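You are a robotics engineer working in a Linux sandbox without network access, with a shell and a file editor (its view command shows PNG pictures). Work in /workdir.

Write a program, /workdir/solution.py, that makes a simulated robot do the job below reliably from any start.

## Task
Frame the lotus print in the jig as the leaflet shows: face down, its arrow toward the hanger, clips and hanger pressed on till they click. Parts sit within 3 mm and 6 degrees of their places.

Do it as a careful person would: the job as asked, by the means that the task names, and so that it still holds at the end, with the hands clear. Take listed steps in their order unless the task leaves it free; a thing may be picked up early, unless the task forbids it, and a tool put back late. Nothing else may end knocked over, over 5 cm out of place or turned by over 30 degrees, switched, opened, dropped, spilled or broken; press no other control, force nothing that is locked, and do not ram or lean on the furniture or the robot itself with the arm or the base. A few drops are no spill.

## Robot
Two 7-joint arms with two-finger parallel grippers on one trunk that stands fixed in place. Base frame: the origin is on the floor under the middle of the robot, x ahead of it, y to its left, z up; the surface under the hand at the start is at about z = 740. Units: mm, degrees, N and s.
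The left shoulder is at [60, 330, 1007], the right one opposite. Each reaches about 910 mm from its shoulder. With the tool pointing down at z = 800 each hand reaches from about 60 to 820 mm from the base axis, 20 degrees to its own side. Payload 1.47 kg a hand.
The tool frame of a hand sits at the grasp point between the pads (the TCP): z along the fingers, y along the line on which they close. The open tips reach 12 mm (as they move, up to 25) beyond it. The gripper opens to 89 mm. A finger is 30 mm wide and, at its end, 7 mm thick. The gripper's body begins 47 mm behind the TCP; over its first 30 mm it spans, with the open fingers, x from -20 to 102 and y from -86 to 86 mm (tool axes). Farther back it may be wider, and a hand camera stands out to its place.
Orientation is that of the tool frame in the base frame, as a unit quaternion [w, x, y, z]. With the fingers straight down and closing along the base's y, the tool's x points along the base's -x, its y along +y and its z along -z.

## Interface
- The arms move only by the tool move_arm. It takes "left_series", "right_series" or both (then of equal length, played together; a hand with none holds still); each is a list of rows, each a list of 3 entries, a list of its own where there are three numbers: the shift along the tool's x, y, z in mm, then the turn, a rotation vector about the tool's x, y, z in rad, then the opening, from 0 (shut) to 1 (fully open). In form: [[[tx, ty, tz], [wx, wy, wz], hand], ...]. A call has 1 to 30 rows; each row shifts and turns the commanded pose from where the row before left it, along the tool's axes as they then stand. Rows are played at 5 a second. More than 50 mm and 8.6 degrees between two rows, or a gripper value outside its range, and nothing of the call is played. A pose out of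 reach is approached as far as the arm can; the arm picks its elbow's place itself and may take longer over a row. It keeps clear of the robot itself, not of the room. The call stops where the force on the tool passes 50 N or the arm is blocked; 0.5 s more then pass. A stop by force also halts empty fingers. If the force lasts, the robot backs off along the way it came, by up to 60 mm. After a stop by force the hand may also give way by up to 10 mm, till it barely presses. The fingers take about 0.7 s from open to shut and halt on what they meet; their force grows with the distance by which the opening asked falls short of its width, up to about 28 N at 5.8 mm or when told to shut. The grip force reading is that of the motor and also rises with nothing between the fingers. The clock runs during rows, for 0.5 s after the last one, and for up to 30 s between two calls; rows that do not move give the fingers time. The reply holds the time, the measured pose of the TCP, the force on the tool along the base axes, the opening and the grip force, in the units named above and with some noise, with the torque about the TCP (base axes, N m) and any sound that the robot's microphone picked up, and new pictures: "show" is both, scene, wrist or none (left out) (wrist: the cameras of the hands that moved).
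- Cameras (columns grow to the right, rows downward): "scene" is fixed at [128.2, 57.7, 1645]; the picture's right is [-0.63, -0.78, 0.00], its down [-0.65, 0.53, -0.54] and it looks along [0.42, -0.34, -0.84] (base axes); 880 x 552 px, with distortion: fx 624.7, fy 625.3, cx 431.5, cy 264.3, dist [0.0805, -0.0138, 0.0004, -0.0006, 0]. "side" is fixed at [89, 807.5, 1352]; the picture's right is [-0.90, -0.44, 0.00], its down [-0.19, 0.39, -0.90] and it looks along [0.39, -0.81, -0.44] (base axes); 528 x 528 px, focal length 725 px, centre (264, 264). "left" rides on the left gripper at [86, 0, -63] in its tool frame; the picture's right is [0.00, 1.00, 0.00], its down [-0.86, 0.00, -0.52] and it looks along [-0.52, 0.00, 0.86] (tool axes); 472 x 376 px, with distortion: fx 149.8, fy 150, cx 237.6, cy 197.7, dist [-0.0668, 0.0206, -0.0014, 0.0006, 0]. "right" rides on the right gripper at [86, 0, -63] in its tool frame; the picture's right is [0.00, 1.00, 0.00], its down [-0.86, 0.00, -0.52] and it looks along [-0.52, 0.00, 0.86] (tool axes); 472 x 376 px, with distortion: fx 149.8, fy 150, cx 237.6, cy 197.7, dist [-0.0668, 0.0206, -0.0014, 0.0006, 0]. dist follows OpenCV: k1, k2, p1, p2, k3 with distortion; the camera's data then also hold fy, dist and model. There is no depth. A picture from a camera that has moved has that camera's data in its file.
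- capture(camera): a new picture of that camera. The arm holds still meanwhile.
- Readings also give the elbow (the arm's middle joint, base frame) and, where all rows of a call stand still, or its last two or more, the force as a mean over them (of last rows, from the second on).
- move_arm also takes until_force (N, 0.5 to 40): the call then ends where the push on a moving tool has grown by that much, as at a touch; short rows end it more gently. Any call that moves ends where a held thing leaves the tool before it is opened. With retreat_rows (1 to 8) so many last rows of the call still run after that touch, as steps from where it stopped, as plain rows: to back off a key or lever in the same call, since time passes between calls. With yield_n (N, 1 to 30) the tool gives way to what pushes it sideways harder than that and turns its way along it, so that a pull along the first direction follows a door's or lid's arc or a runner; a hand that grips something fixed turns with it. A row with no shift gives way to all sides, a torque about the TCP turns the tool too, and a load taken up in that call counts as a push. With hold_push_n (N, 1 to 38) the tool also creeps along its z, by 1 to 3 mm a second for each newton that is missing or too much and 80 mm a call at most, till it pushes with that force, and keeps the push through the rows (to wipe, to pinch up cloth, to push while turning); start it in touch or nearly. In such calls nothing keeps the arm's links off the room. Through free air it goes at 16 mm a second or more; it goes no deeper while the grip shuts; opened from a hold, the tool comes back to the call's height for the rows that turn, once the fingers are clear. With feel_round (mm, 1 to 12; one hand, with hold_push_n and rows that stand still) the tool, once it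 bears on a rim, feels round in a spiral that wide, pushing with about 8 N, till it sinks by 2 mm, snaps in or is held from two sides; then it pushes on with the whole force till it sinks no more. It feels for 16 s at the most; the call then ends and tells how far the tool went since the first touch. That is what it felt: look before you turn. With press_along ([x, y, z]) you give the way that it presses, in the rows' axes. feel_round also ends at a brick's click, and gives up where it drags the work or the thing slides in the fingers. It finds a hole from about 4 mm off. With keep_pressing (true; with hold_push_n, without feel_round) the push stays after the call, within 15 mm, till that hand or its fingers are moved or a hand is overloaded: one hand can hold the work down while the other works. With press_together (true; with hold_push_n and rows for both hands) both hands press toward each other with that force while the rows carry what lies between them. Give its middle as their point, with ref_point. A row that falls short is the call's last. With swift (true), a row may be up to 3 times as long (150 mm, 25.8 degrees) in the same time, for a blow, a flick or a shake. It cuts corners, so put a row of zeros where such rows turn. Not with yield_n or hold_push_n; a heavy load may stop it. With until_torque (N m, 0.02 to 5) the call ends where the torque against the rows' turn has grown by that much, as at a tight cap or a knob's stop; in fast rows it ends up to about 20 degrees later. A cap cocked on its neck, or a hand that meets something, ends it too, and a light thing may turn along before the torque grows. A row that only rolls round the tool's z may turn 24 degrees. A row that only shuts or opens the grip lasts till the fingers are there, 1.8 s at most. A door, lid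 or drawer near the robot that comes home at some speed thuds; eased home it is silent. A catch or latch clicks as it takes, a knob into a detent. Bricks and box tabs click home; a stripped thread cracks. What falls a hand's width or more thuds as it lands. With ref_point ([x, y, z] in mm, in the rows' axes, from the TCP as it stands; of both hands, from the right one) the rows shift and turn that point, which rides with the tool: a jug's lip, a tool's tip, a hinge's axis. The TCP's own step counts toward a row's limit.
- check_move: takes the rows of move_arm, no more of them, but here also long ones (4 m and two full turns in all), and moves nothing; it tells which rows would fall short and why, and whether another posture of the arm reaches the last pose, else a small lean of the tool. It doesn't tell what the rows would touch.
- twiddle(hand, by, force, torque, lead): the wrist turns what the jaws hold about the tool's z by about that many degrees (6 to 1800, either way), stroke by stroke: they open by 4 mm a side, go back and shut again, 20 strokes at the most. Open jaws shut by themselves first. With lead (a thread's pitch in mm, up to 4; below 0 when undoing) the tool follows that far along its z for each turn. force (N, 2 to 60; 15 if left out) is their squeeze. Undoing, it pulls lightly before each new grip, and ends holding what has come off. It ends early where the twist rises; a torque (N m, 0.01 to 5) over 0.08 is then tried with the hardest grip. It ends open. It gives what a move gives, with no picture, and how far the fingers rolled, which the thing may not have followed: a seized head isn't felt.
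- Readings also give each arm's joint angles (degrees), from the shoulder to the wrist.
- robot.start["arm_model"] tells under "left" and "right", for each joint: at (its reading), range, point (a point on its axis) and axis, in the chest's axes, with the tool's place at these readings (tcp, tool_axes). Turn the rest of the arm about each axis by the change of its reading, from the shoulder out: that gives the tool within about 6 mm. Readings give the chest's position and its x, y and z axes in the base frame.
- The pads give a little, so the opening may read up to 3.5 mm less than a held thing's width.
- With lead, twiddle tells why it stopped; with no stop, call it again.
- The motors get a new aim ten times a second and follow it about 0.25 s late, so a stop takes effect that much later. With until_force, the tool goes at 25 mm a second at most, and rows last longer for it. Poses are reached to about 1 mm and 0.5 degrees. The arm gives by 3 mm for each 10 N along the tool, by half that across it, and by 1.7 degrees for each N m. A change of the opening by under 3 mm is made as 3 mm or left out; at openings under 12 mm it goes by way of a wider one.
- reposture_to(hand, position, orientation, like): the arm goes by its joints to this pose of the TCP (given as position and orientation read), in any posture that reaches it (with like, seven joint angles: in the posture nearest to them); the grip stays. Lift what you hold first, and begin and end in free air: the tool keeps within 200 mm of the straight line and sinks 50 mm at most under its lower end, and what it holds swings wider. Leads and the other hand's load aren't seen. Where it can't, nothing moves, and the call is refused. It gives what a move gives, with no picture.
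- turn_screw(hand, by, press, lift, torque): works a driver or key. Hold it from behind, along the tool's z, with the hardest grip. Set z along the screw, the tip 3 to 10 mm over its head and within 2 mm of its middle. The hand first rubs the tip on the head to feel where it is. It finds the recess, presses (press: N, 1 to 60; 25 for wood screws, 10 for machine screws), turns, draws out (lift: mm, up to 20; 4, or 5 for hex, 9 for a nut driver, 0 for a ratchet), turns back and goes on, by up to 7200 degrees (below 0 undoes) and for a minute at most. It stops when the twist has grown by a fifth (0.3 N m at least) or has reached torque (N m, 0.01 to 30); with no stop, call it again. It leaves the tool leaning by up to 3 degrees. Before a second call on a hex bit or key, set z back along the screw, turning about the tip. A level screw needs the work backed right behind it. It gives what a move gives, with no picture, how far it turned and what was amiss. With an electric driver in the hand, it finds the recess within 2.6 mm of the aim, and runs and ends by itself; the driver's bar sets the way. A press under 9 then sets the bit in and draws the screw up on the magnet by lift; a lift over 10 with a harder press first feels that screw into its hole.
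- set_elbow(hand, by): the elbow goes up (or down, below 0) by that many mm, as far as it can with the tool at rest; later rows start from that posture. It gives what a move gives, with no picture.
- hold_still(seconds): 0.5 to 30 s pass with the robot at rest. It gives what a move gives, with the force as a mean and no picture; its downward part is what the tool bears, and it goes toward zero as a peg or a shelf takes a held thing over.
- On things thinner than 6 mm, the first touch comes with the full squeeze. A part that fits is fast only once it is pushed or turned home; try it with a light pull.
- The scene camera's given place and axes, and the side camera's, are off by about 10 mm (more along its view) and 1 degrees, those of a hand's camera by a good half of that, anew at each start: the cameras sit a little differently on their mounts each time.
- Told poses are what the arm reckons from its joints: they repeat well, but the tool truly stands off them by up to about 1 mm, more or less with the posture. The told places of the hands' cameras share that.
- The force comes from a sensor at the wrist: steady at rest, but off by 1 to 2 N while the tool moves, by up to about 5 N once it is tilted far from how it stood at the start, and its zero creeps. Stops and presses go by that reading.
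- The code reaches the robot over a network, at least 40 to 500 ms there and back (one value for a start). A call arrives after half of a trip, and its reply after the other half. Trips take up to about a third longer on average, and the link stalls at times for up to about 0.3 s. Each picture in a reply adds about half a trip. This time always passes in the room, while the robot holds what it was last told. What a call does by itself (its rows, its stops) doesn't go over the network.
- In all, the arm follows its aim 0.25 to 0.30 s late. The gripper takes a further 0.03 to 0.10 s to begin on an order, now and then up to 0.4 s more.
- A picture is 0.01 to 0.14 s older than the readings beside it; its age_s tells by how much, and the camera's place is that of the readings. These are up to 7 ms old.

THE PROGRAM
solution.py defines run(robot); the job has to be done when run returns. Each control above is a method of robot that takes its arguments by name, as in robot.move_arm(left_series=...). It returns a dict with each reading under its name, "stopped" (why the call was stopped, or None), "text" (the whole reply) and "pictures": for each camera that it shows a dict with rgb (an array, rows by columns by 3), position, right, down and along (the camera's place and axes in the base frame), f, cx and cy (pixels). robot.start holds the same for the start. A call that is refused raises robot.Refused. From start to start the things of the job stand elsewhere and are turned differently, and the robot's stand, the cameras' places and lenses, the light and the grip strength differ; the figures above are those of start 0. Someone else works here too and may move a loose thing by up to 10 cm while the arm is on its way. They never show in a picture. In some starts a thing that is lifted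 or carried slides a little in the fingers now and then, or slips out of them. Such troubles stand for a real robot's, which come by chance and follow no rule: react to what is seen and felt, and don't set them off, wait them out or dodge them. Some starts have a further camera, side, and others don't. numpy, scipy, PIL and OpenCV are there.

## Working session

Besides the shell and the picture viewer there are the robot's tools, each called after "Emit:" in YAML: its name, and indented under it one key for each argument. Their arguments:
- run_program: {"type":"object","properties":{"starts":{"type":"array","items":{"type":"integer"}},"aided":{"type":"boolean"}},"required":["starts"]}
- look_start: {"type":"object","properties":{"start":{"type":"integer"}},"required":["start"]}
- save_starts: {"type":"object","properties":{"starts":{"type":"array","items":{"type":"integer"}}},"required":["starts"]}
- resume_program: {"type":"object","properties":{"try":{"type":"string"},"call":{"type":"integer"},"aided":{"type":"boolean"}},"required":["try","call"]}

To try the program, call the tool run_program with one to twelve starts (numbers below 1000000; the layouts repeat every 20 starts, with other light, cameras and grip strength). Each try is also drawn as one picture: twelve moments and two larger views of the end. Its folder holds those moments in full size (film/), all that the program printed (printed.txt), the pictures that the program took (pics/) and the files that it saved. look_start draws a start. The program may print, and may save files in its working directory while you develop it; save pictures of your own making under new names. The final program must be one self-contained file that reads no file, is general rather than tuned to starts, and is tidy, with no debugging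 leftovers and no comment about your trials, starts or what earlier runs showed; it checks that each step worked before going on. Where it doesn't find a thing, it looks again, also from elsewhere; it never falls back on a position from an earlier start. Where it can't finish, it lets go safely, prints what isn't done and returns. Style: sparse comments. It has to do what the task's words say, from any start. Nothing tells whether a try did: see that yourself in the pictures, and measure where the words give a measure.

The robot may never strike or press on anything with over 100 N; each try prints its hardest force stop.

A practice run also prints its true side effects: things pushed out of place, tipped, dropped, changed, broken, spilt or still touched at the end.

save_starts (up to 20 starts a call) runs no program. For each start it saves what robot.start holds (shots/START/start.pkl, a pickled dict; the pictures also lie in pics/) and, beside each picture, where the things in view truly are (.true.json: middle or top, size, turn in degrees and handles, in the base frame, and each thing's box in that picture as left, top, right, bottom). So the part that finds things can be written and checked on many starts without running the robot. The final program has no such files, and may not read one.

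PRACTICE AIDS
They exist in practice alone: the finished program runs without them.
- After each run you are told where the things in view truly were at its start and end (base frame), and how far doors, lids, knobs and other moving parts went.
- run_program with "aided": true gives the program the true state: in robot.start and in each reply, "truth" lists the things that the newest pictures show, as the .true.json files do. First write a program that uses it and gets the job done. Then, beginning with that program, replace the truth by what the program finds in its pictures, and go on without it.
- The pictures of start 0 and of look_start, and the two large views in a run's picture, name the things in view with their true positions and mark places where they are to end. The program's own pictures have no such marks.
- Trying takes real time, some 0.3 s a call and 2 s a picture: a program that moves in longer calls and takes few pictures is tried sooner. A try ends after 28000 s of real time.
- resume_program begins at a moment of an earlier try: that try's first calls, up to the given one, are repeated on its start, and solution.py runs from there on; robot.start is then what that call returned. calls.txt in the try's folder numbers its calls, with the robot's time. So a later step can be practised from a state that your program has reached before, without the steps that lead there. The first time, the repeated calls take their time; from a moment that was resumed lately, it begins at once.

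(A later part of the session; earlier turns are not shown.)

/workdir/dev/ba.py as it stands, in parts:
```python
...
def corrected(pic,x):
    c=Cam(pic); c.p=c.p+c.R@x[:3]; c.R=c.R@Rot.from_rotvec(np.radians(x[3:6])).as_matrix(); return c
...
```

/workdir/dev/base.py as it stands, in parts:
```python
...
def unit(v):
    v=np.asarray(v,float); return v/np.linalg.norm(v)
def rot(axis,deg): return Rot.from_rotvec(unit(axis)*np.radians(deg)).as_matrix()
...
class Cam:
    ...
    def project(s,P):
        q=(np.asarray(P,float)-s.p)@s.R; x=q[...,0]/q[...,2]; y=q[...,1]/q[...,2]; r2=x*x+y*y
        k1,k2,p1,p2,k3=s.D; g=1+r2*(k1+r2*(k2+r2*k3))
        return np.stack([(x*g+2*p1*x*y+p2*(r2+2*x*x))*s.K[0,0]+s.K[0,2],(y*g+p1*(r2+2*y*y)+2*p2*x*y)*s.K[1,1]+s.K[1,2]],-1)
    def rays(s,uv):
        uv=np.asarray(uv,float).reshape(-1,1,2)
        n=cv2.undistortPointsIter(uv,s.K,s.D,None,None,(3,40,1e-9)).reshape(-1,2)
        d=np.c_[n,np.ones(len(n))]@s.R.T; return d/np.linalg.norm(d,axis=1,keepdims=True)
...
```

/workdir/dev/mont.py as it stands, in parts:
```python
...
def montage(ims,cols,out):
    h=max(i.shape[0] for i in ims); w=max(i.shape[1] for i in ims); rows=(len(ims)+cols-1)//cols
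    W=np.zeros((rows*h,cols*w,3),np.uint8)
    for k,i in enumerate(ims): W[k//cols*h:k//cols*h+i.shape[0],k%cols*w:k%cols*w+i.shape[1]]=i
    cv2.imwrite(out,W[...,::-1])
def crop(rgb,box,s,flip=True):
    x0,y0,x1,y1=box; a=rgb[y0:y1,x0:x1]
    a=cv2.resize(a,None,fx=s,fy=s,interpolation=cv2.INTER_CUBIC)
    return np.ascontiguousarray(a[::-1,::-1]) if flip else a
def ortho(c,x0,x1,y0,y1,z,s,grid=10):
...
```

View /workdir/v/a.png

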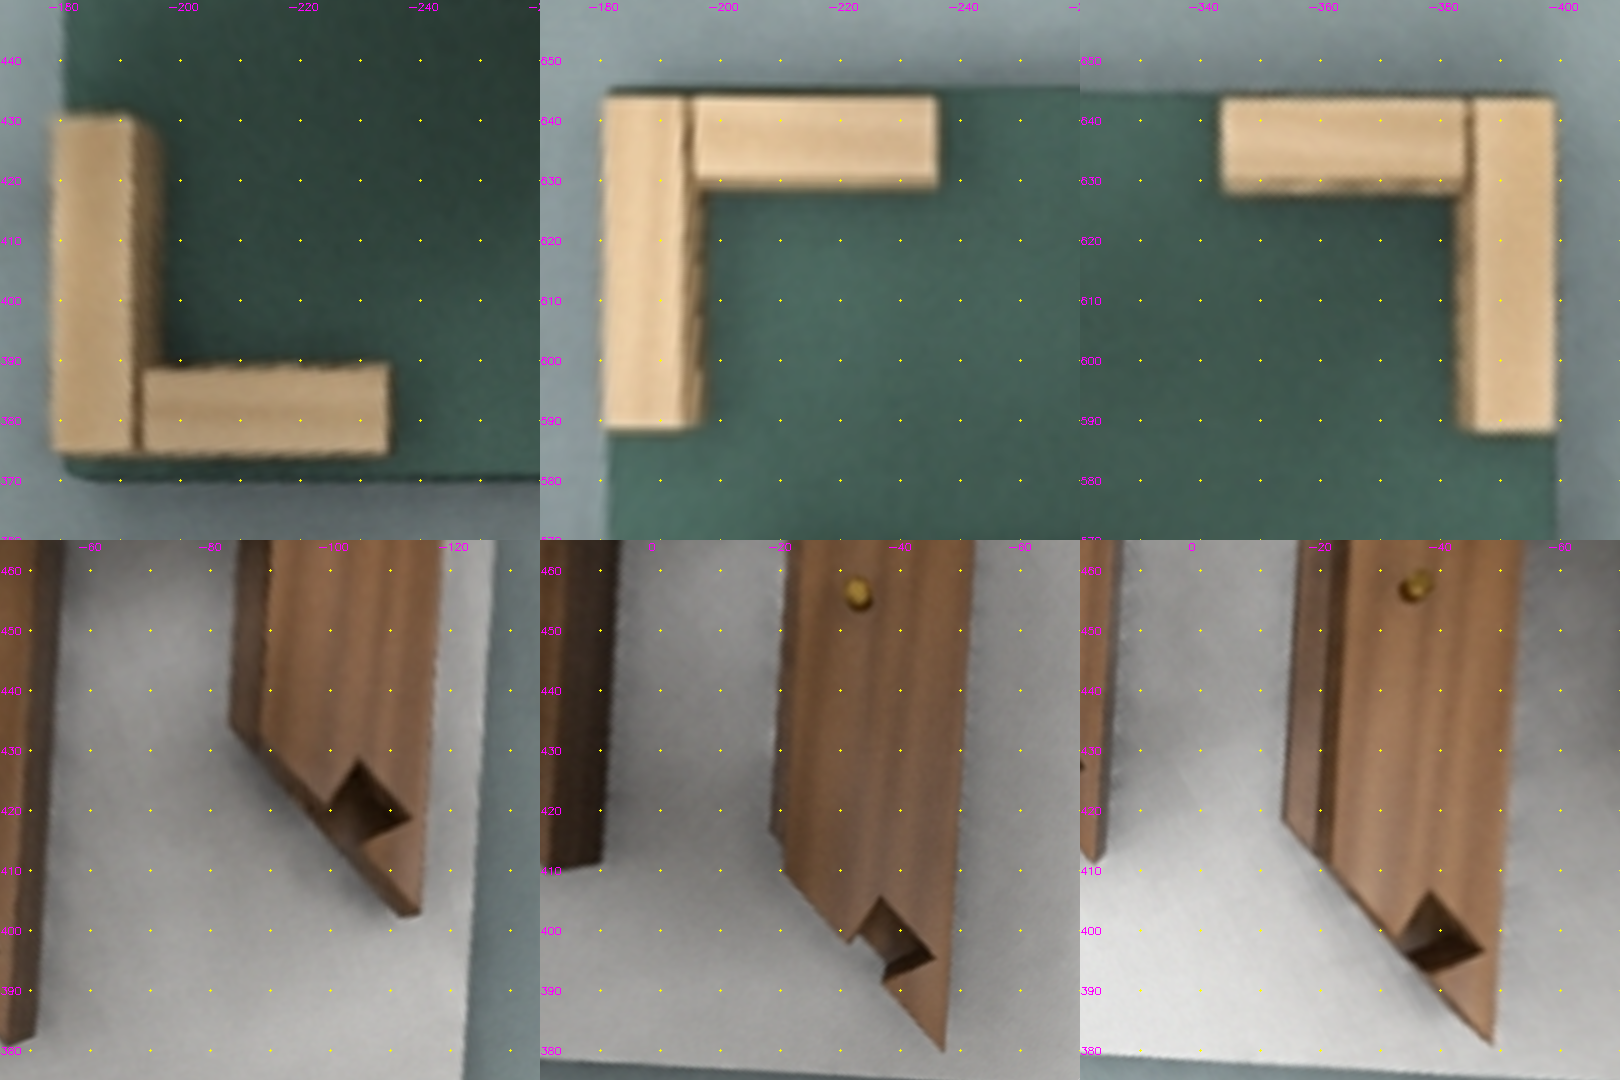

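```bash
cd /workdir; cat > dev/geo.py <<'EOF'
import sys; sys.path.insert(0,'/workdir/dev')
from base import *
from ba import corrected
from scipy.optimize import least_squares
from scipy.ndimage import gaussian_filter1d
def TF(R=None,t=(0,0,0)):
    T=np.eye(4); T[:3,:3]=np.eye(3) if R is None else R; T[:3,3]=t; return T
def ap(T,P): return np.asarray(P)@T[:3,:3].T+T[:3,3]
def flat(x,y,z,yaw): return TF(rot([0,0,1],yaw),(x,y,z))
def prism(poly,z0,z1,T=None):
    poly=np.asarray(poly,float); V=np.r_[np.c_[poly,np.full(len(poly),z0)],np.c_[poly,np.full(len(poly),z1)]]
    return V if T is None else ap(T,V)
def rect(x0,x1,y0,y1): return [(x0,y0),(x1,y0),(x1,y1),(x0,y1)]
def disc(x,y,r,n=20): a=np.arange(n)*2*np.pi/n; return np.c_[x+r*np.cos(a),y+r*np.sin(a)]
class Body:
    def __init__(s,prisms):
        s.V=np.concatenate(prisms); E=[];F=[];N=[];D=[];s.starts=[]; v0=0
        for V in prisms:
            n=len(V)//2; i=np.arange(n); j=(i+1)%n; f0=len(N); s.starts.append(f0)
            ax=V[n]-V[0]; nn=np.r_[np.cross(V[j]-V[i],V[i+n]-V[i]),[np.cross(V[1]-V[0],V[2]-V[1])],[np.cross(V[n+1]-V[n],V[n+2]-V[n+1])]]; on=np.r_[V[:n],V[[0,n]]]
            nn/=np.linalg.norm(nn,axis=1,keepdims=True); nn*=np.sign(((on-V.mean(0))*nn).sum(1))[:,None]
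            N+=list(nn); D+=list((nn*on).sum(1))
            E+=list(v0+np.r_[np.c_[i,j],np.c_[i+n,j+n],np.c_[j,j+n]]); F+=list(f0+np.r_[np.c_[i,i*0+n],np.c_[i,i*0+n+1],np.c_[i,j]]); v0+=2*n
        s.E,s.F,s.N,s.D=map(np.array,(E,F,N,D))
    def hit(s,o,d):
        den=d@s.N.T; num=s.D-s.N@o
        with np.errstate(divide='ignore',invalid='ignore'): t=num/den
        t0=np.maximum.reduceat(np.where(den<0,t,-np.inf),s.starts,1); t1=np.minimum.reduceat(np.where(den>=0,t,np.inf),s.starts,1)
        return np.where((t0<t1)&(t1>0),t0,np.inf).min(1)
def depth(body,T,c,uv):
    return body.hit((c.p-T[:3,3])@T[:3,:3],c.rays(uv)@T[:3,:3])
def outline(body,T,c,others=(),gap=2.5,crease=False):
    o=(c.p-T[:3,3])@T[:3,:3]; front=(body.N@o>body.D)[body.F]
    E=body.E[front.any(1) if crease else front[:,0]!=front[:,1]]
    W=ap(T,body.V); ok=((W-c.p)@c.R[:,2]>15)[E].all(1); E=E[ok]
    if not len(E): return None
    uv=c.project(W); L=np.minimum(np.linalg.norm(uv[E[:,0]]-uv[E[:,1]],axis=1),600)
    cum=np.r_[0,np.cumsum(L)]; at=np.arange(gap/2,cum[-1],gap); k=np.searchsorted(cum,at)-1; f=(at-cum[k])/L[k]
    a,b=E[k].T; P=W[a]+(W[b]-W[a])*f[:,None]; uv=c.project(P); t=c.project(P+(W[b]-W[a])*1e-3)-uv
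    n=np.c_[t[:,1],-t[:,0]]/np.linalg.norm(t,axis=1)[:,None]
    h,w=c.rgb.shape[:2]; q=(P-c.p)@c.R
    ok=(uv[:,0]>4)&(uv[:,0]<w-5)&(uv[:,1]>4)&(uv[:,1]<h-5)&(np.hypot(q[:,0],q[:,1])<2.2*q[:,2])
    a,b,f,P,uv,n=[v[ok] for v in(a,b,f,P,uv,n)]
    if not len(a): return None
    dist=np.linalg.norm(P-c.p,axis=1)
    if crease: ok=depth(body,T,c,uv)>dist-0.7
    else:
        h1=np.isfinite(depth(body,T,c,uv+0.5*n)); h2=np.isfinite(depth(body,T,c,uv-0.5*n)); n[h1]*=-1; ok=h1!=h2
    for B,U in others: ok&=np.minimum(depth(B,U,c,uv+1.5*n),depth(B,U,c,uv-1.5*n))>dist-1.5
    if hasattr(c,'blind'): ok&=~c.blind[uv[:,1].astype(int),uv[:,0].astype(int)]
    return [v[ok] for v in(a,b,f,uv,n)]
def search(c,uv,n,r):
    s=np.arange(-r-2,r+2.01,0.25); t=np.c_[-n[:,1],n[:,0]]; prof=0
    for k in(-0.8,0,0.8):
        q=(uv[:,None]+n[:,None]*s[None,:,None]+k*t[:,None]).astype(np.float32); prof=prof+cv2.remap(c.img,q[...,0],q[...,1],cv2.INTER_CUBIC,borderMode=cv2.BORDER_REPLICATE)/3
    g=np.linalg.norm(gaussian_filter1d(prof,2.0,axis=1,order=1),axis=2)*4
    pk=np.zeros_like(g); pk[:,1:-1]=np.where((g[:,1:-1]>=g[:,:-2])&(g[:,1:-1]>g[:,2:]),g[:,1:-1],0); pk[:,abs(s)>r]=0
    k=(pk*np.exp(-0.5*(s/r)**2)).argmax(1); i=np.arange(len(k)); ok=pk[i,k]>3; k=np.clip(k,1,len(s)-2)
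    off=s[k]+0.25*0.5*(g[i,k-1]-g[i,k+1])/np.minimum(g[i,k-1]-2*g[i,k]+g[i,k+1],-1e-6)
    return off,ok,g[i,k]
def prep(c):
    c.img=c.rgb.astype(np.float32)
    dark=(c.rgb.max(2)<48).astype(np.uint8); dark[368:]=1; n,l=cv2.connectedComponents(dark); m=(l==l[-1,0]).astype(np.uint8); m[:195]=0
    c.blind=cv2.dilate(m,np.ones((9,9)))>0
    return c
def fit(pics,x0,model,radii=(4,2.5,1.5,1.2),cal=None,prior=None,gap=2.5,show=None,quiet=False):
    """model(x)->(cal,[(Body,T,crease)],occluders)"""
    x=np.array(x0,float)
    for r in radii:
        k,items,occ=model(x); obs=[]
        for vi,p in enumerate(pics):
            c=prep(corrected(p,k))
            for bi,(B,T,cr) in enumerate(items):
                o=outline(B,T,c,[(b,t) for j,(b,t,_) in enumerate(items) if j!=bi]+occ,gap,cr)
                if o is None or not len(o[0]): continue
                a,b,f,uv,n=o; off,ok,g=search(c,uv,n,r)
                obs.append((vi,bi,a[ok],b[ok],f[ok],(uv+off[:,None]*n)[ok],n[ok]))
        def res(x,split=False):
            k,items,_=model(x); C=[corrected(p,k) for p in pics]; W=[ap(T,B.V) for B,T,_ in items]
            out=[((C[vi].project(W[bi][a]+(W[bi][b]-W[bi][a])*f[:,None])-uv)*n).sum(1) for vi,bi,a,b,f,uv,n in obs]
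            return out if split else np.concatenate(out+[(x-x0)*0.05])
        o=least_squares(res,x,loss='cauchy',f_scale=max(0.3,r/5),max_nfev=12); x=o.x
    if not quiet: print('n',len(o.fun),'med',np.median(abs(o.fun)).round(3))
    return x,np.sqrt(np.diag(np.linalg.inv(o.jac.T@o.jac)))*0.3
def overlay(c,items,box=None,s=4,col=(0,255,255)):
    prep(c); pts=[]
    for bi,(B,T,cr) in enumerate(items):
        o=outline(B,T,c,[(b,t) for j,(b,t,_) in enumerate(items) if j!=bi],1.5,cr)
        if o is not None: pts.append(o[3])
    pts=np.concatenate(pts)
    x0,y0,x1,y1=box if box is not None else (0,0,472,376)
    x0=max(x0,0);y0=max(y0,0)
    im=cv2.resize(c.rgb[y0:y1,x0:x1],None,fx=s,fy=s,interpolation=cv2.INTER_CUBIC)
    for u,v in (pts-[x0,y0]+0.5)*s-0.5:
        if 0<=v<im.shape[0]-1 and 0<=u<im.shape[1]-1: im[int(round(v)),int(round(u))]=col
    return np.ascontiguousarray(im[::-1,::-1])
EOF
cat > dev/m_jig.py <<'EOF'
from geo import *; from mont import *
S=pickle.load(open(sys.argv[1],'rb')); P=[s for s in S if s['tag']=='jig']
names='bx by floor ox oy ix iy ex ey top ch cv'.split()
def jig(g):
    bx,by,fl,ox,oy,ix,iy,ex,ey,top,ch,cv=g
    blocks=[]
    for sx in(1,-1):
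        for sy in (1,-1):
            sec=[(iy,fl),(oy,fl),(oy,top),(iy+ch,top),(iy,top-cv)]
            V=prism(sec,ex,ox)[:,[2,0,1]]; blocks.append(V*[sx,sy,1])
            sec=[(ix,fl),(ox,fl),(ox,top),(ix+ch,top),(ix,top-cv)]
            V=prism(sec,ey,iy+0.01)[:,[0,2,1]]; blocks.append(V*[sx,sy,1])
    return Body([prism(rect(-bx,bx,-by,by),0,fl)]),Body(blocks)
def model(x):
    T=flat(x[6],x[7],740,x[8]); a,b=jig(x[9:])
    return x[:6],[(a,T,False),(b,T,False)],[]
x0=[-3.28,-6.49,2.63,-0.24,-0.13,-0.07,508,-290,0,137,111.5,12,135,109.5,119,93.5,79,54,20,2,2]
x,sd=fit(P,x0,model,radii=(3,2,1.5,1.2))
print(x[:9].round(2),sd[:9].round(2)); print({n:(round(float(v),2),round(float(e),2)) for n,v,e in zip(names,x[9:],sd[9:])})
k,items,_=model(x)
ims=[]
for i in (11,7,8,6):
    c=corrected(P[i],k)
    cs=ap(items[0][1],np.array([[sx*112,sy*87,20] for sx in(1,-1) for sy in(1,-1)])); j=np.linalg.norm(cs-c.p,axis=1).argsort()
    for jj in j[:2]:
        u,v=c.project(cs[jj]).astype(int); ims.append(overlay(c,items,(u-45,v-45,u+45,v+45),5))
montage(ims,4,'/workdir/v/a.png')
EOF
time python3 dev/m_jig.py runs/004_start1/shots.pkl
```

```text
n 4285 med 0.167
[-3.0400e+00 -7.3400e+00  3.4800e+00 -4.4000e-01 -1.7000e-01  1.3000e-01
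  5.0914e+02 -2.8956e+02 -2.3000e-01] [0.08 0.07 0.18 0.01 0.02 0.02 0.02 0.02 0.03]
{'bx': (137.48, 0.06), 'by': (111.96, 0.06), 'floor': (11.14, 0.14), 'ox': (134.29, 0.06), 'oy': (108.69, 0.06), 'ix': (121.44, 0.07), 'iy': (95.82, 0.07), 'ex': (79.38, 0.08), 'ey': (54.15, 0.08), 'top': (20.21, 0.14), 'ch': (-0.13, 0.06), 'cv': (0.36, 0.25)}
real	0m3.464s
user	0m5.716s
sys	0m0.089s
```

View /workdir/v/a.png

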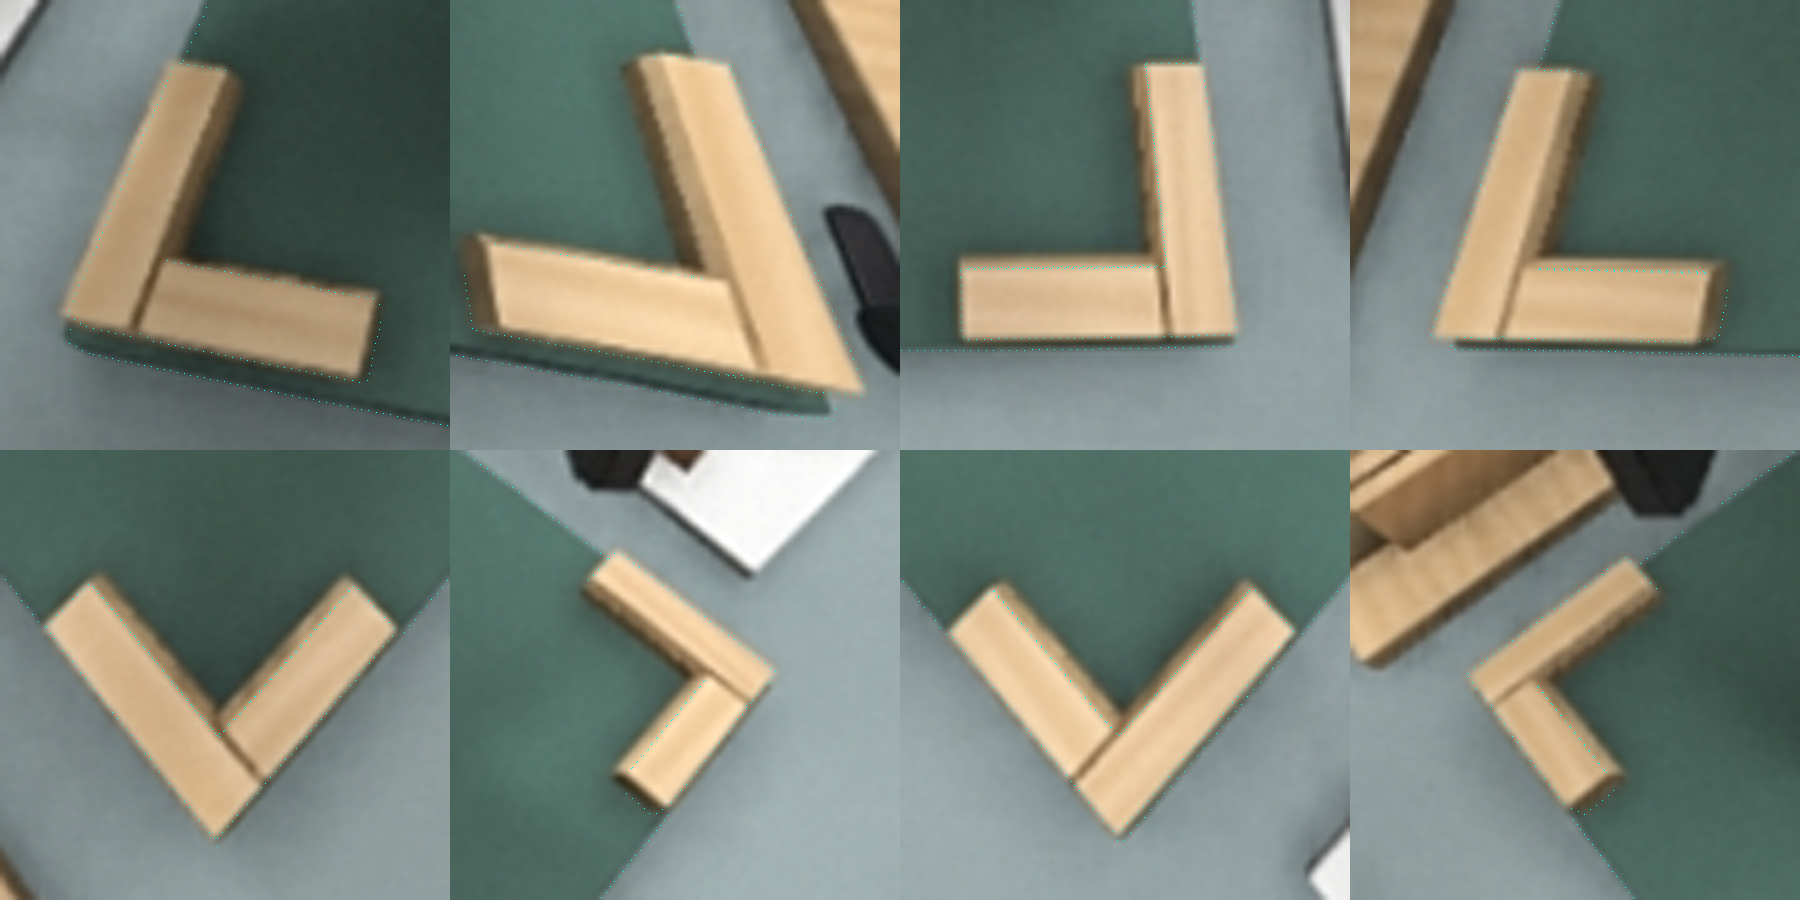

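```bash
cd /workdir; python3 - <<'EOF'
import re
s=open('dev/geo.py').read()
s=s.replace("def search(c,uv,n,r):","def search(c,uv,n,r,tint=None):")
s=s.replace("    g=np.linalg.norm(gaussian","    if tint is not None: e=unit(tint); prof=2*(prof-0.9*(prof@e)[...,None]*e)\n    g=np.linalg.norm(gaussian")
s=s.replace("search(c,uv,n,r)\n","search(c,uv,n,r,getattr(B,'tint',None))\n")
s=s.replace("def __init__(s,prisms):\n","def __init__(s,prisms,tint=None):\n        s.tint=tint\n")
open('dev/geo.py','w').write(s)
s=open('dev/m_jig.py').read()
s=s.replace("Body(blocks)","Body(blocks,(215,180,135))").replace("0,fl)])","0,fl)],(65,95,80))")
open('dev/m_jig.py','w').write(s)
EOF
python3 dev/m_jig.py runs/004_start1/shots.pkl;  python3 -c "
import sys; sys.path.insert(0,'dev')
from mont import *
S=pickle.load(open('runs/004_start1/shots.pkl','rb'))
P=[s for s in S if s['tag']=='jig']
im=P[11]['rgb']
print(im[95:125:2,310:330:2].transpose(2,0,1)[:,5:9])
S=pickle.load(open('runs/003_start1/shots.pkl','rb'))
L=[s for s in S if s['tag'] in('bars',)]
montage([crop(L[5]['rgb'],(80,20,400,270),3),crop(L[6]['rgb'],(80,20,400,270),3)],2,'v/b.png')
"
```

```text
n 4082 med 0.22
[-3.0500e+00 -7.7600e+00  3.3100e+00 -5.0000e-01 -1.7000e-01  1.3000e-01
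  5.0909e+02 -2.8952e+02 -2.4000e-01] [0.1  0.08 0.2  0.01 0.02 0.03 0.02 0.02 0.03]
{'bx': (137.55, 0.06), 'by': (111.9, 0.06), 'floor': (11.31, 0.15), 'ox': (136.53, 0.07), 'oy': (110.77, 0.07), 'ix': (119.6, 0.07), 'iy': (93.83, 0.06), 'ex': (79.52, 0.07), 'ey': (53.99, 0.05), 'top': (18.64, 0.16), 'ch': (17.18, 2.26), 'cv': (0.76, 0.28)}
[[[110 110 109 112 112 111 111 112 112 113]
  [111 108 110 111 112 111 112 114 114 115]
  [110 111 109 113 112 114 113 115 116 114]
  [112 110 110 111 112 113 115 115 115 115]]

 [[121 121 122 125 123 124 124 125 125 126]
  [122 121 122 123 124 123 125 126 127 127]
  [121 123 122 126 125 125 126 127 127 127]
  [123 122 122 123 124 126 126 127 127 128]]

 [[124 123 122 126 124 124 124 124 126 127]
  [123 122 123 125 124 124 126 127 127 129]
  [123 123 123 127 125 127 127 128 128 126]
  [123 123 124 124 125 126 128 128 127 128]]]
```

View /workdir/v/a.png

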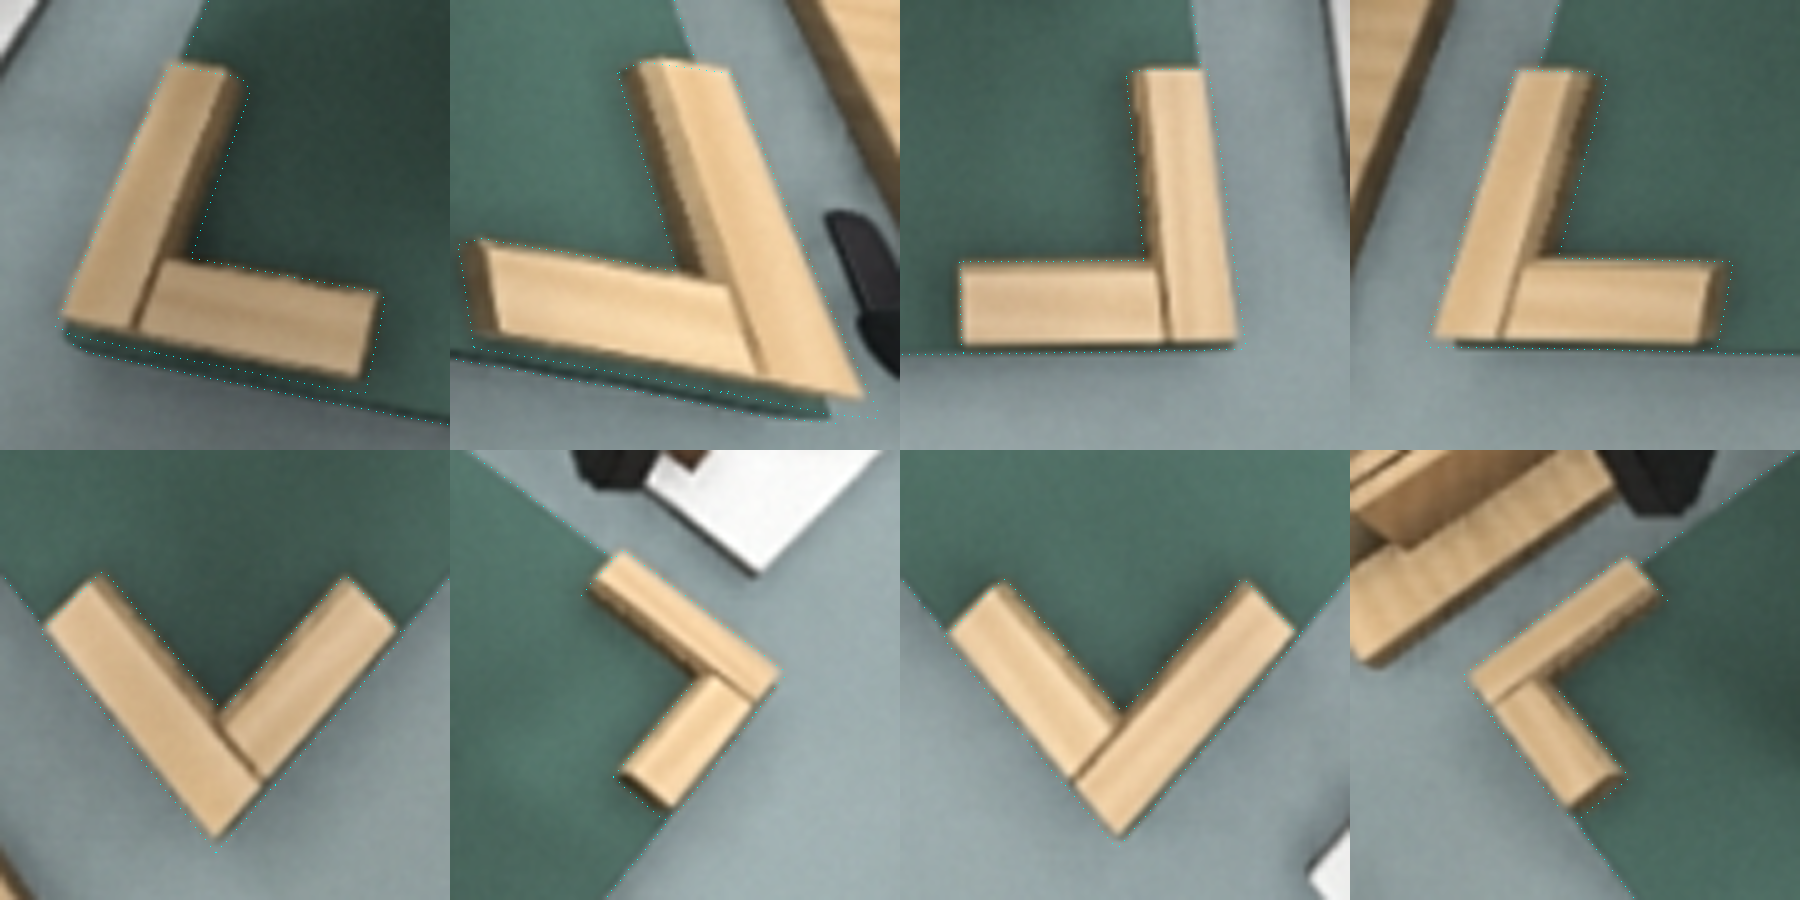

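```bash
cd /workdir; cat > dev/models.py <<'EOF'
from geo import *; from mont import *
np.set_printoptions(suppress=True,linewidth=160)
def jig():
    bx,by,fl,ox,oy,ix,iy,ex,ey,top,ch,cv=136.9,111.5,12,133.9,108.5,118.9,93.5,78.9,53.5,20,2.5,2.5
    blocks=[]
    for sx in(1,-1):
        for sy in (1,-1):
            blocks.append(prism([(iy,fl),(oy,fl),(oy,top),(iy+ch,top),(iy,top-cv)],ex,ox)[:,[2,0,1]]*[sx,sy,1])
            blocks.append(prism([(ix,fl),(ox,fl),(ox,top),(ix+ch,top),(ix,top-cv)],ey,iy+0.01)[:,[0,2,1]]*[sx,sy,1])
    return Body([prism(rect(-bx,bx,-by,by),0,fl)]),Body(blocks)
JB,JK=jig()
def calib(P,x0):
    def model(x):
        T=flat(x[6],x[7],x[9],x[8]); return x[:6],[(JB,T,False),(JK,T,False)],[]
    return fit(P,x0,model,radii=(4,2,1.5,1.2))
def show(names,x,sd): print({n:(round(float(v),2),round(float(e),2)) for n,v,e in zip(names.split(),x,sd)})
EOF
cat > dev/m_bar.py <<'EOF'
from models import *
S=pickle.load(open('/workdir/runs/004_start1/shots.pkl','rb')); P=[s for s in S if s['tag']=='jig']
x,sd=calib(P,[-3.28,-6.49,2.63,-0.24,-0.13,-0.07,508,-290,0,740]); print(x.round(2),sd.round(2)); K=x[:6]
for sub in (P[:6],P[6:],P[::3]): print(calib(sub,x)[0].round(2))
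S2=pickle.load(open('/workdir/runs/003_start1/shots.pkl','rb'))
P=[s for s in S if s['tag']=='bars']+[s for s in S2 if s['tag']=='bars'][:5]
def bar(L,g,pins):
    w,lip,lh,pc,pw,pe,pd,pz,px,py,pr,ph=g
    out=[prism([(-L+w,w),(L-w,w),(L-lip,lip),(-L+lip,lip)],0,lh), prism([(-L,0),(L,0),(L-w,w),(-L+w,w)],0,pz)]
    m=unit([-1,1]); n=unit([-1,-1]); c=np.array([L,0])+m*pc
    A,B,C,D=c-m*pw,c-m*pe+n*pd,c+m*pe+n*pd,c+m*pw
    for s in(1,-1):
        out+= [prism(np.array([(L,0),A,B,(B[0],0)])*[s,1],pz,16),prism(np.array([(B[0],0),B,C,(C[0],w),(0,w),(0,0)])*[s,1],pz,16),prism(np.array([C,D,(L-w,w)])*[s,1],pz,16)]
    return Body(out,(150,100,65)),[Body([prism(disc(p*px,py,pr,12),16,16+ph)],(150,100,65)) for p in pins]
def model(x):
    items=[]
    for i,(L,pins) in enumerate(((117.9,(1,-1)),(92.5,(0,)),(117.9,(1,-1)),(92.5,()))):
        T=flat(x[3*i],x[3*i+1],x[12],x[3*i+2])@TF(t=(0,-17,0)); b,ps=bar(L,x[13:],pins)
        if i: items+=[(b,T,False)]+[(p,T,False) for p in ps]
    return K,items,[]
x0=[507,93.5,-3,503,27.5,-3,499,-38.5,-3,496,-104.5,-3,746,28,34,5,20,4.3,6.8,9.7,4,42,14,2,5]
x,sd=fit(P,x0,model,radii=(3,2,1.5,1.2),gap=1.5)
print(x[:13].round(2)); show('w lip lh pc pw pe pd pz px py pr ph',x[13:],sd[13:])
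k,items,_=model(x); ims=[]
for i,bi,pt in ((1,2,(-90,14,16)),(6,2,(-90,14,16)),(9,2,(-90,14,16)),(0,5,(-70,14,16)),(11,5,(-70,14,16)),(10,5,(-70,14,16)),(2,5,(70,14,16)),(4,5,(70,14,16))):
    c=corrected(P[i],k); u,v=c.project(ap(items[bi][1],np.array(pt))).astype(int); ims.append(overlay(c,[(a,b,True) for a,b,_ in items],(u-45,v-45,u+45,v+45),5))
montage(ims,4,'/workdir/v/a.png')
EOF
python3 dev/m_bar.py
```

```text
n 3963 med 0.222
[  -2.92   -7.14    4.59   -0.4    -0.19    0.14  509.14 -289.53   -0.27  739.27] [0.1  0.08 0.11 0.01 0.02 0.03 0.02 0.02 0.03 0.12]
n 1895 med 0.188
[  -3.43   -7.89    4.79   -0.5    -0.05   -0.18  509.29 -289.38    0.06  739.05]
n 2022 med 0.185
[  -3.61   -4.34   -0.98   -0.31   -0.05   -0.1   508.98 -289.58    0.02  745.25]
n 1292 med 0.172
[  -2.62   -8.81    8.65   -0.53   -0.25    0.37  508.99 -289.57   -0.5   735.13]
n 9224 med 0.295
[ 507.     93.5    -3.    503.52   28.71   -3.61  499.17  -36.95   -3.54  494.95 -102.82   -3.59  747.29]
{'w': (27.61, 0.02), 'lip': (33.81, 0.02), 'lh': (3.56, 0.07), 'pc': (19.63, 0.03), 'pw': (3.97, 0.03), 'pe': (8.03, 0.06), 'pd': (10.58, 0.07), 'pz': (4.18, 0.08), 'px': (42.49, 0.14), 'py': (12.72, 0.06), 'pr': (3.01, 0.06), 'ph': (2.57, 0.15)}
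```

View /workdir/v/a.png

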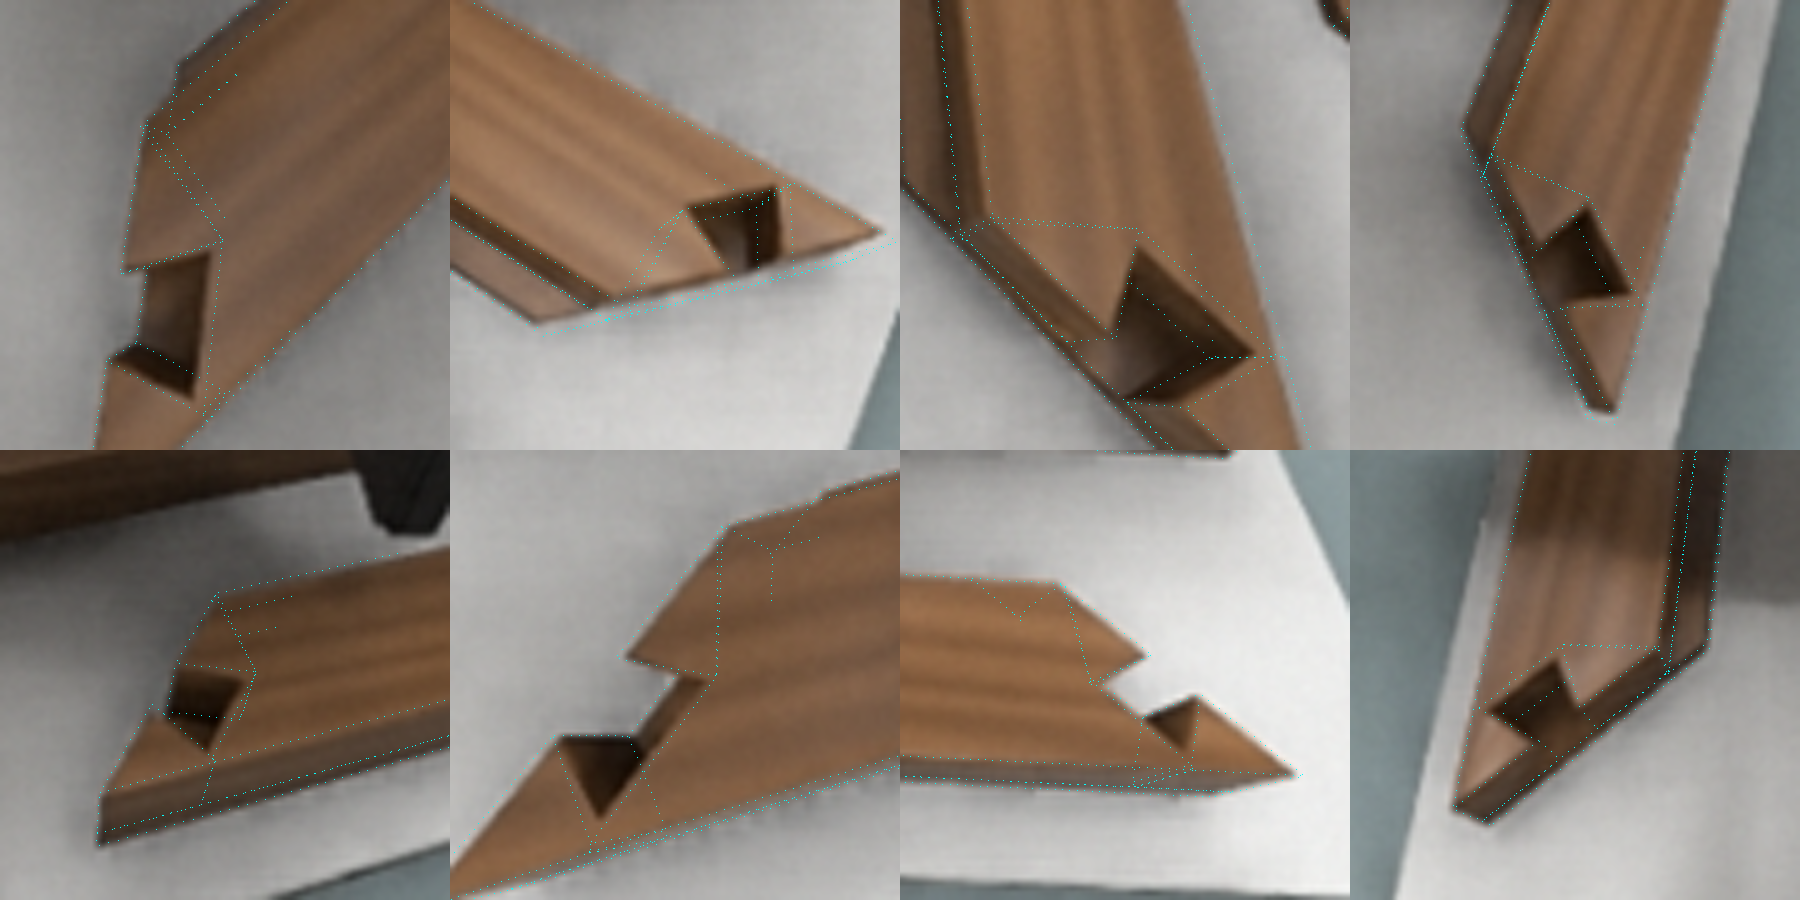

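```bash
cd /workdir; cat > dev/m_bar2.py <<'EOF'
from models import *
S=pickle.load(open('/workdir/runs/004_start1/shots.pkl','rb')); K=np.array([-3.0,-7.2,3.8,-0.42,-0.17,0.1])
S2=pickle.load(open('/workdir/runs/003_start1/shots.pkl','rb'))
P=[s for s in S if s['tag']=='bars']+[s for s in S2 if s['tag']=='bars'][:5]
def bar(L):
    w,lip=28,34
    return Body([prism([(-L+w,w),(L-w,w),(L-lip,lip),(-L+lip,lip)],0,4), prism([(-L,0),(L,0),(L-w,w),(-L+w,w)],0,16)],(150,100,65))
B=[bar(117.9),bar(92.5),bar(117.9),bar(92.5)]
X0=np.array([[507,93.5,-3.5],[503.5,28.7,-3.6],[499.2,-37,-3.5],[495,-103,-3.6]])
ims=[];pins=[]
for i,bi,e in ((1,2,-1),(6,2,-1),(9,2,-1),(0,3,-1),(11,3,-1),(4,3,1),(5,1,-1),(8,2,-1)):
    def model(x):
        Ts=[flat(*X0[j,:2],746,X0[j,2])@TF(t=(0,-17,0)) for j in range(4)]
        T=flat(x[0],x[1],x[3],x[2])@TF(t=(0,-17,0))
        return K,[(B[bi],T,False)],[(B[j],Ts[j]) for j in range(4) if j!=bi]
    x,sd=fit([P[i]],[*X0[bi],746.5],model,radii=(3,2,1.5,1.2),gap=1.5); print(x.round(2))
    T=model(x)[1][0][1]; c=corrected(P[i],K); L=B[bi].V[:,0].max()
    U=T@flat(e*L,0,16,135 if e>0 else 45)
    c.p=ap(np.linalg.inv(U),c.p); c.R=U[:3,:3].T@c.R
    im=ortho(c,8,32,-12,12,0,18,grid=2); ims.append(im if e>0 else im)
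montage(ims,4,'/workdir/v/a.png')
EOF
python3 dev/m_bar2.py
```

```text
n 398 med 0.09
[498.81 -37.22  -3.53 747.13]
n 311 med 0.093
[500.86 -37.69  -3.66 747.87]
n 295 med 0.068
[499.17 -37.41  -3.54 745.93]
n 184 med 0.083
[ 495.85 -102.97   -3.56  746.73]
n 289 med 0.097
[ 495.37 -102.58   -3.5   745.89]
n 237 med 0.06
[ 495.29 -103.42   -3.64  747.22]
n 395 med 0.101
[505.27  28.33  -3.52 748.19]
n 250 med 0.079
[499.38 -36.84  -3.51 747.1 ]
```

View /workdir/v/a.png

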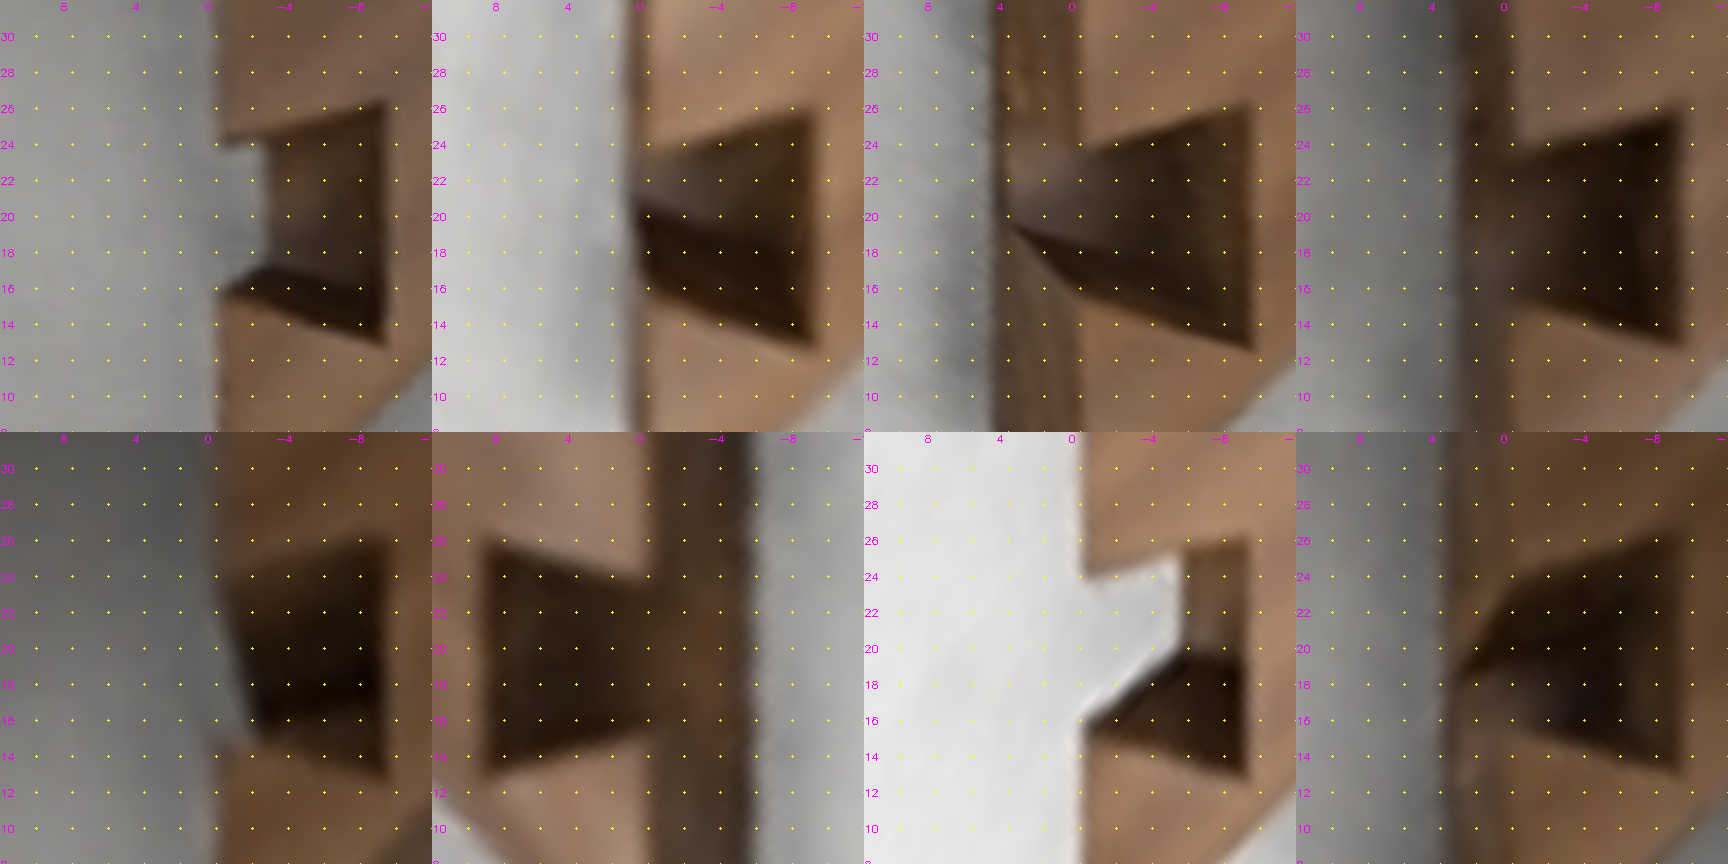

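```bash
cd /workdir
cat > dev/m_small.py <<'EOF'
from models import *
S=pickle.load(open('/workdir/runs/004_start1/shots.pkl','rb')); K=np.array([-3.0,-7.2,3.8,-0.42,-0.17,0.1])
S2=pickle.load(open('/workdir/runs/003_start1/shots.pkl','rb'))
P=[s for s in S if s['tag']=='bars']+[s for s in S2 if s['tag']=='bars'][:5]
def bar(L):
    w,lip=28,34
    return Body([prism([(-L+w,w),(L-w,w),(L-lip,lip),(-L+lip,lip)],0,4), prism([(-L,0),(L,0),(L-w,w),(-L+w,w)],0,16)],(150,100,65))
B=[bar(117.9),bar(92.5),bar(117.9),bar(92.5)]
X0=np.array([[507,93.5,-3.5],[503.5,28.7,-3.6],[499.2,-37,-3.5],[495,-103,-3.6]])
ims=[]
for i,bi,px in ((1,2,-44),(6,2,-44),(9,2,-44),(5,1,0),(10,2,-44),(3,2,44)):
    def model(x):
        Ts=[flat(*X0[j,:2],746,X0[j,2])@TF(t=(0,-17,0)) for j in range(4)]
        T=flat(x[0],x[1],x[3],x[2])@TF(t=(0,-17,0))
        return K,[(B[bi],T,False)],[(B[j],Ts[j]) for j in range(4) if j!=bi]
    x,sd=fit([P[i]],[*X0[bi],746.5],model,radii=(3,2,1.5,1.2),gap=1.5,quiet=True)
    T=model(x)[1][0][1]; c=corrected(P[i],K)
    U=T@TF(t=(0,0,16))
    c.p=ap(np.linalg.inv(U),c.p); c.R=U[:3,:3].T@c.R; print(c.p.round(0))
    im=ortho(c,px-8,px+8,6,22,0,18,grid=2); ims.append(im)
R=[s for s in S if s['tag']=='rack']; Q=[s for s in S2 if s['tag'] in('parts','hanger')]
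for p,pt in ((Q[0],(438,-475,753)),(Q[3],(434,-482,753)),(R[5],(342,-647,747)),(R[6],(342,-647,747)),(R[6],(430,-578,753)),(R[5],(430,-578,753)),(Q[4],(493,-748,745)),(R[4],(493,-748,745)),(R[5],(493,-748,745)),(R[2],(493,-748,745)),(Q[1],(334,-534,746)),(Q[2],(396,-431,746))):
    c=corrected(p,K); u,v=c.project(np.array(pt,float)).astype(int); a=crop(p['rgb'],(max(u-24,0),max(v-24,0),u+24,v+24),6); ims.append((255*(a/255.)**0.7).astype(np.uint8))
montage(ims,6,'/workdir/v/a.png')
montage([crop(R[0]['rgb'],(80,60,400,290),2.8),crop(R[1]['rgb'],(100,100,420,330),2.8),crop(R[2]['rgb'],(80,60,400,290),2.8),crop([s for s in S if s['tag']=='jig'][9]['rgb'],(20,0,340,230),2.8)],2,'/workdir/v/b.png')
EOF
python3 dev/m_small.py
```

```text
[-78.   5.  92.]
[-78.  53. 100.]
[-106.   56.   85.]
[ -7.   3. 110.]
[-21. -73.  85.]
[ 72. -66. 102.]
```

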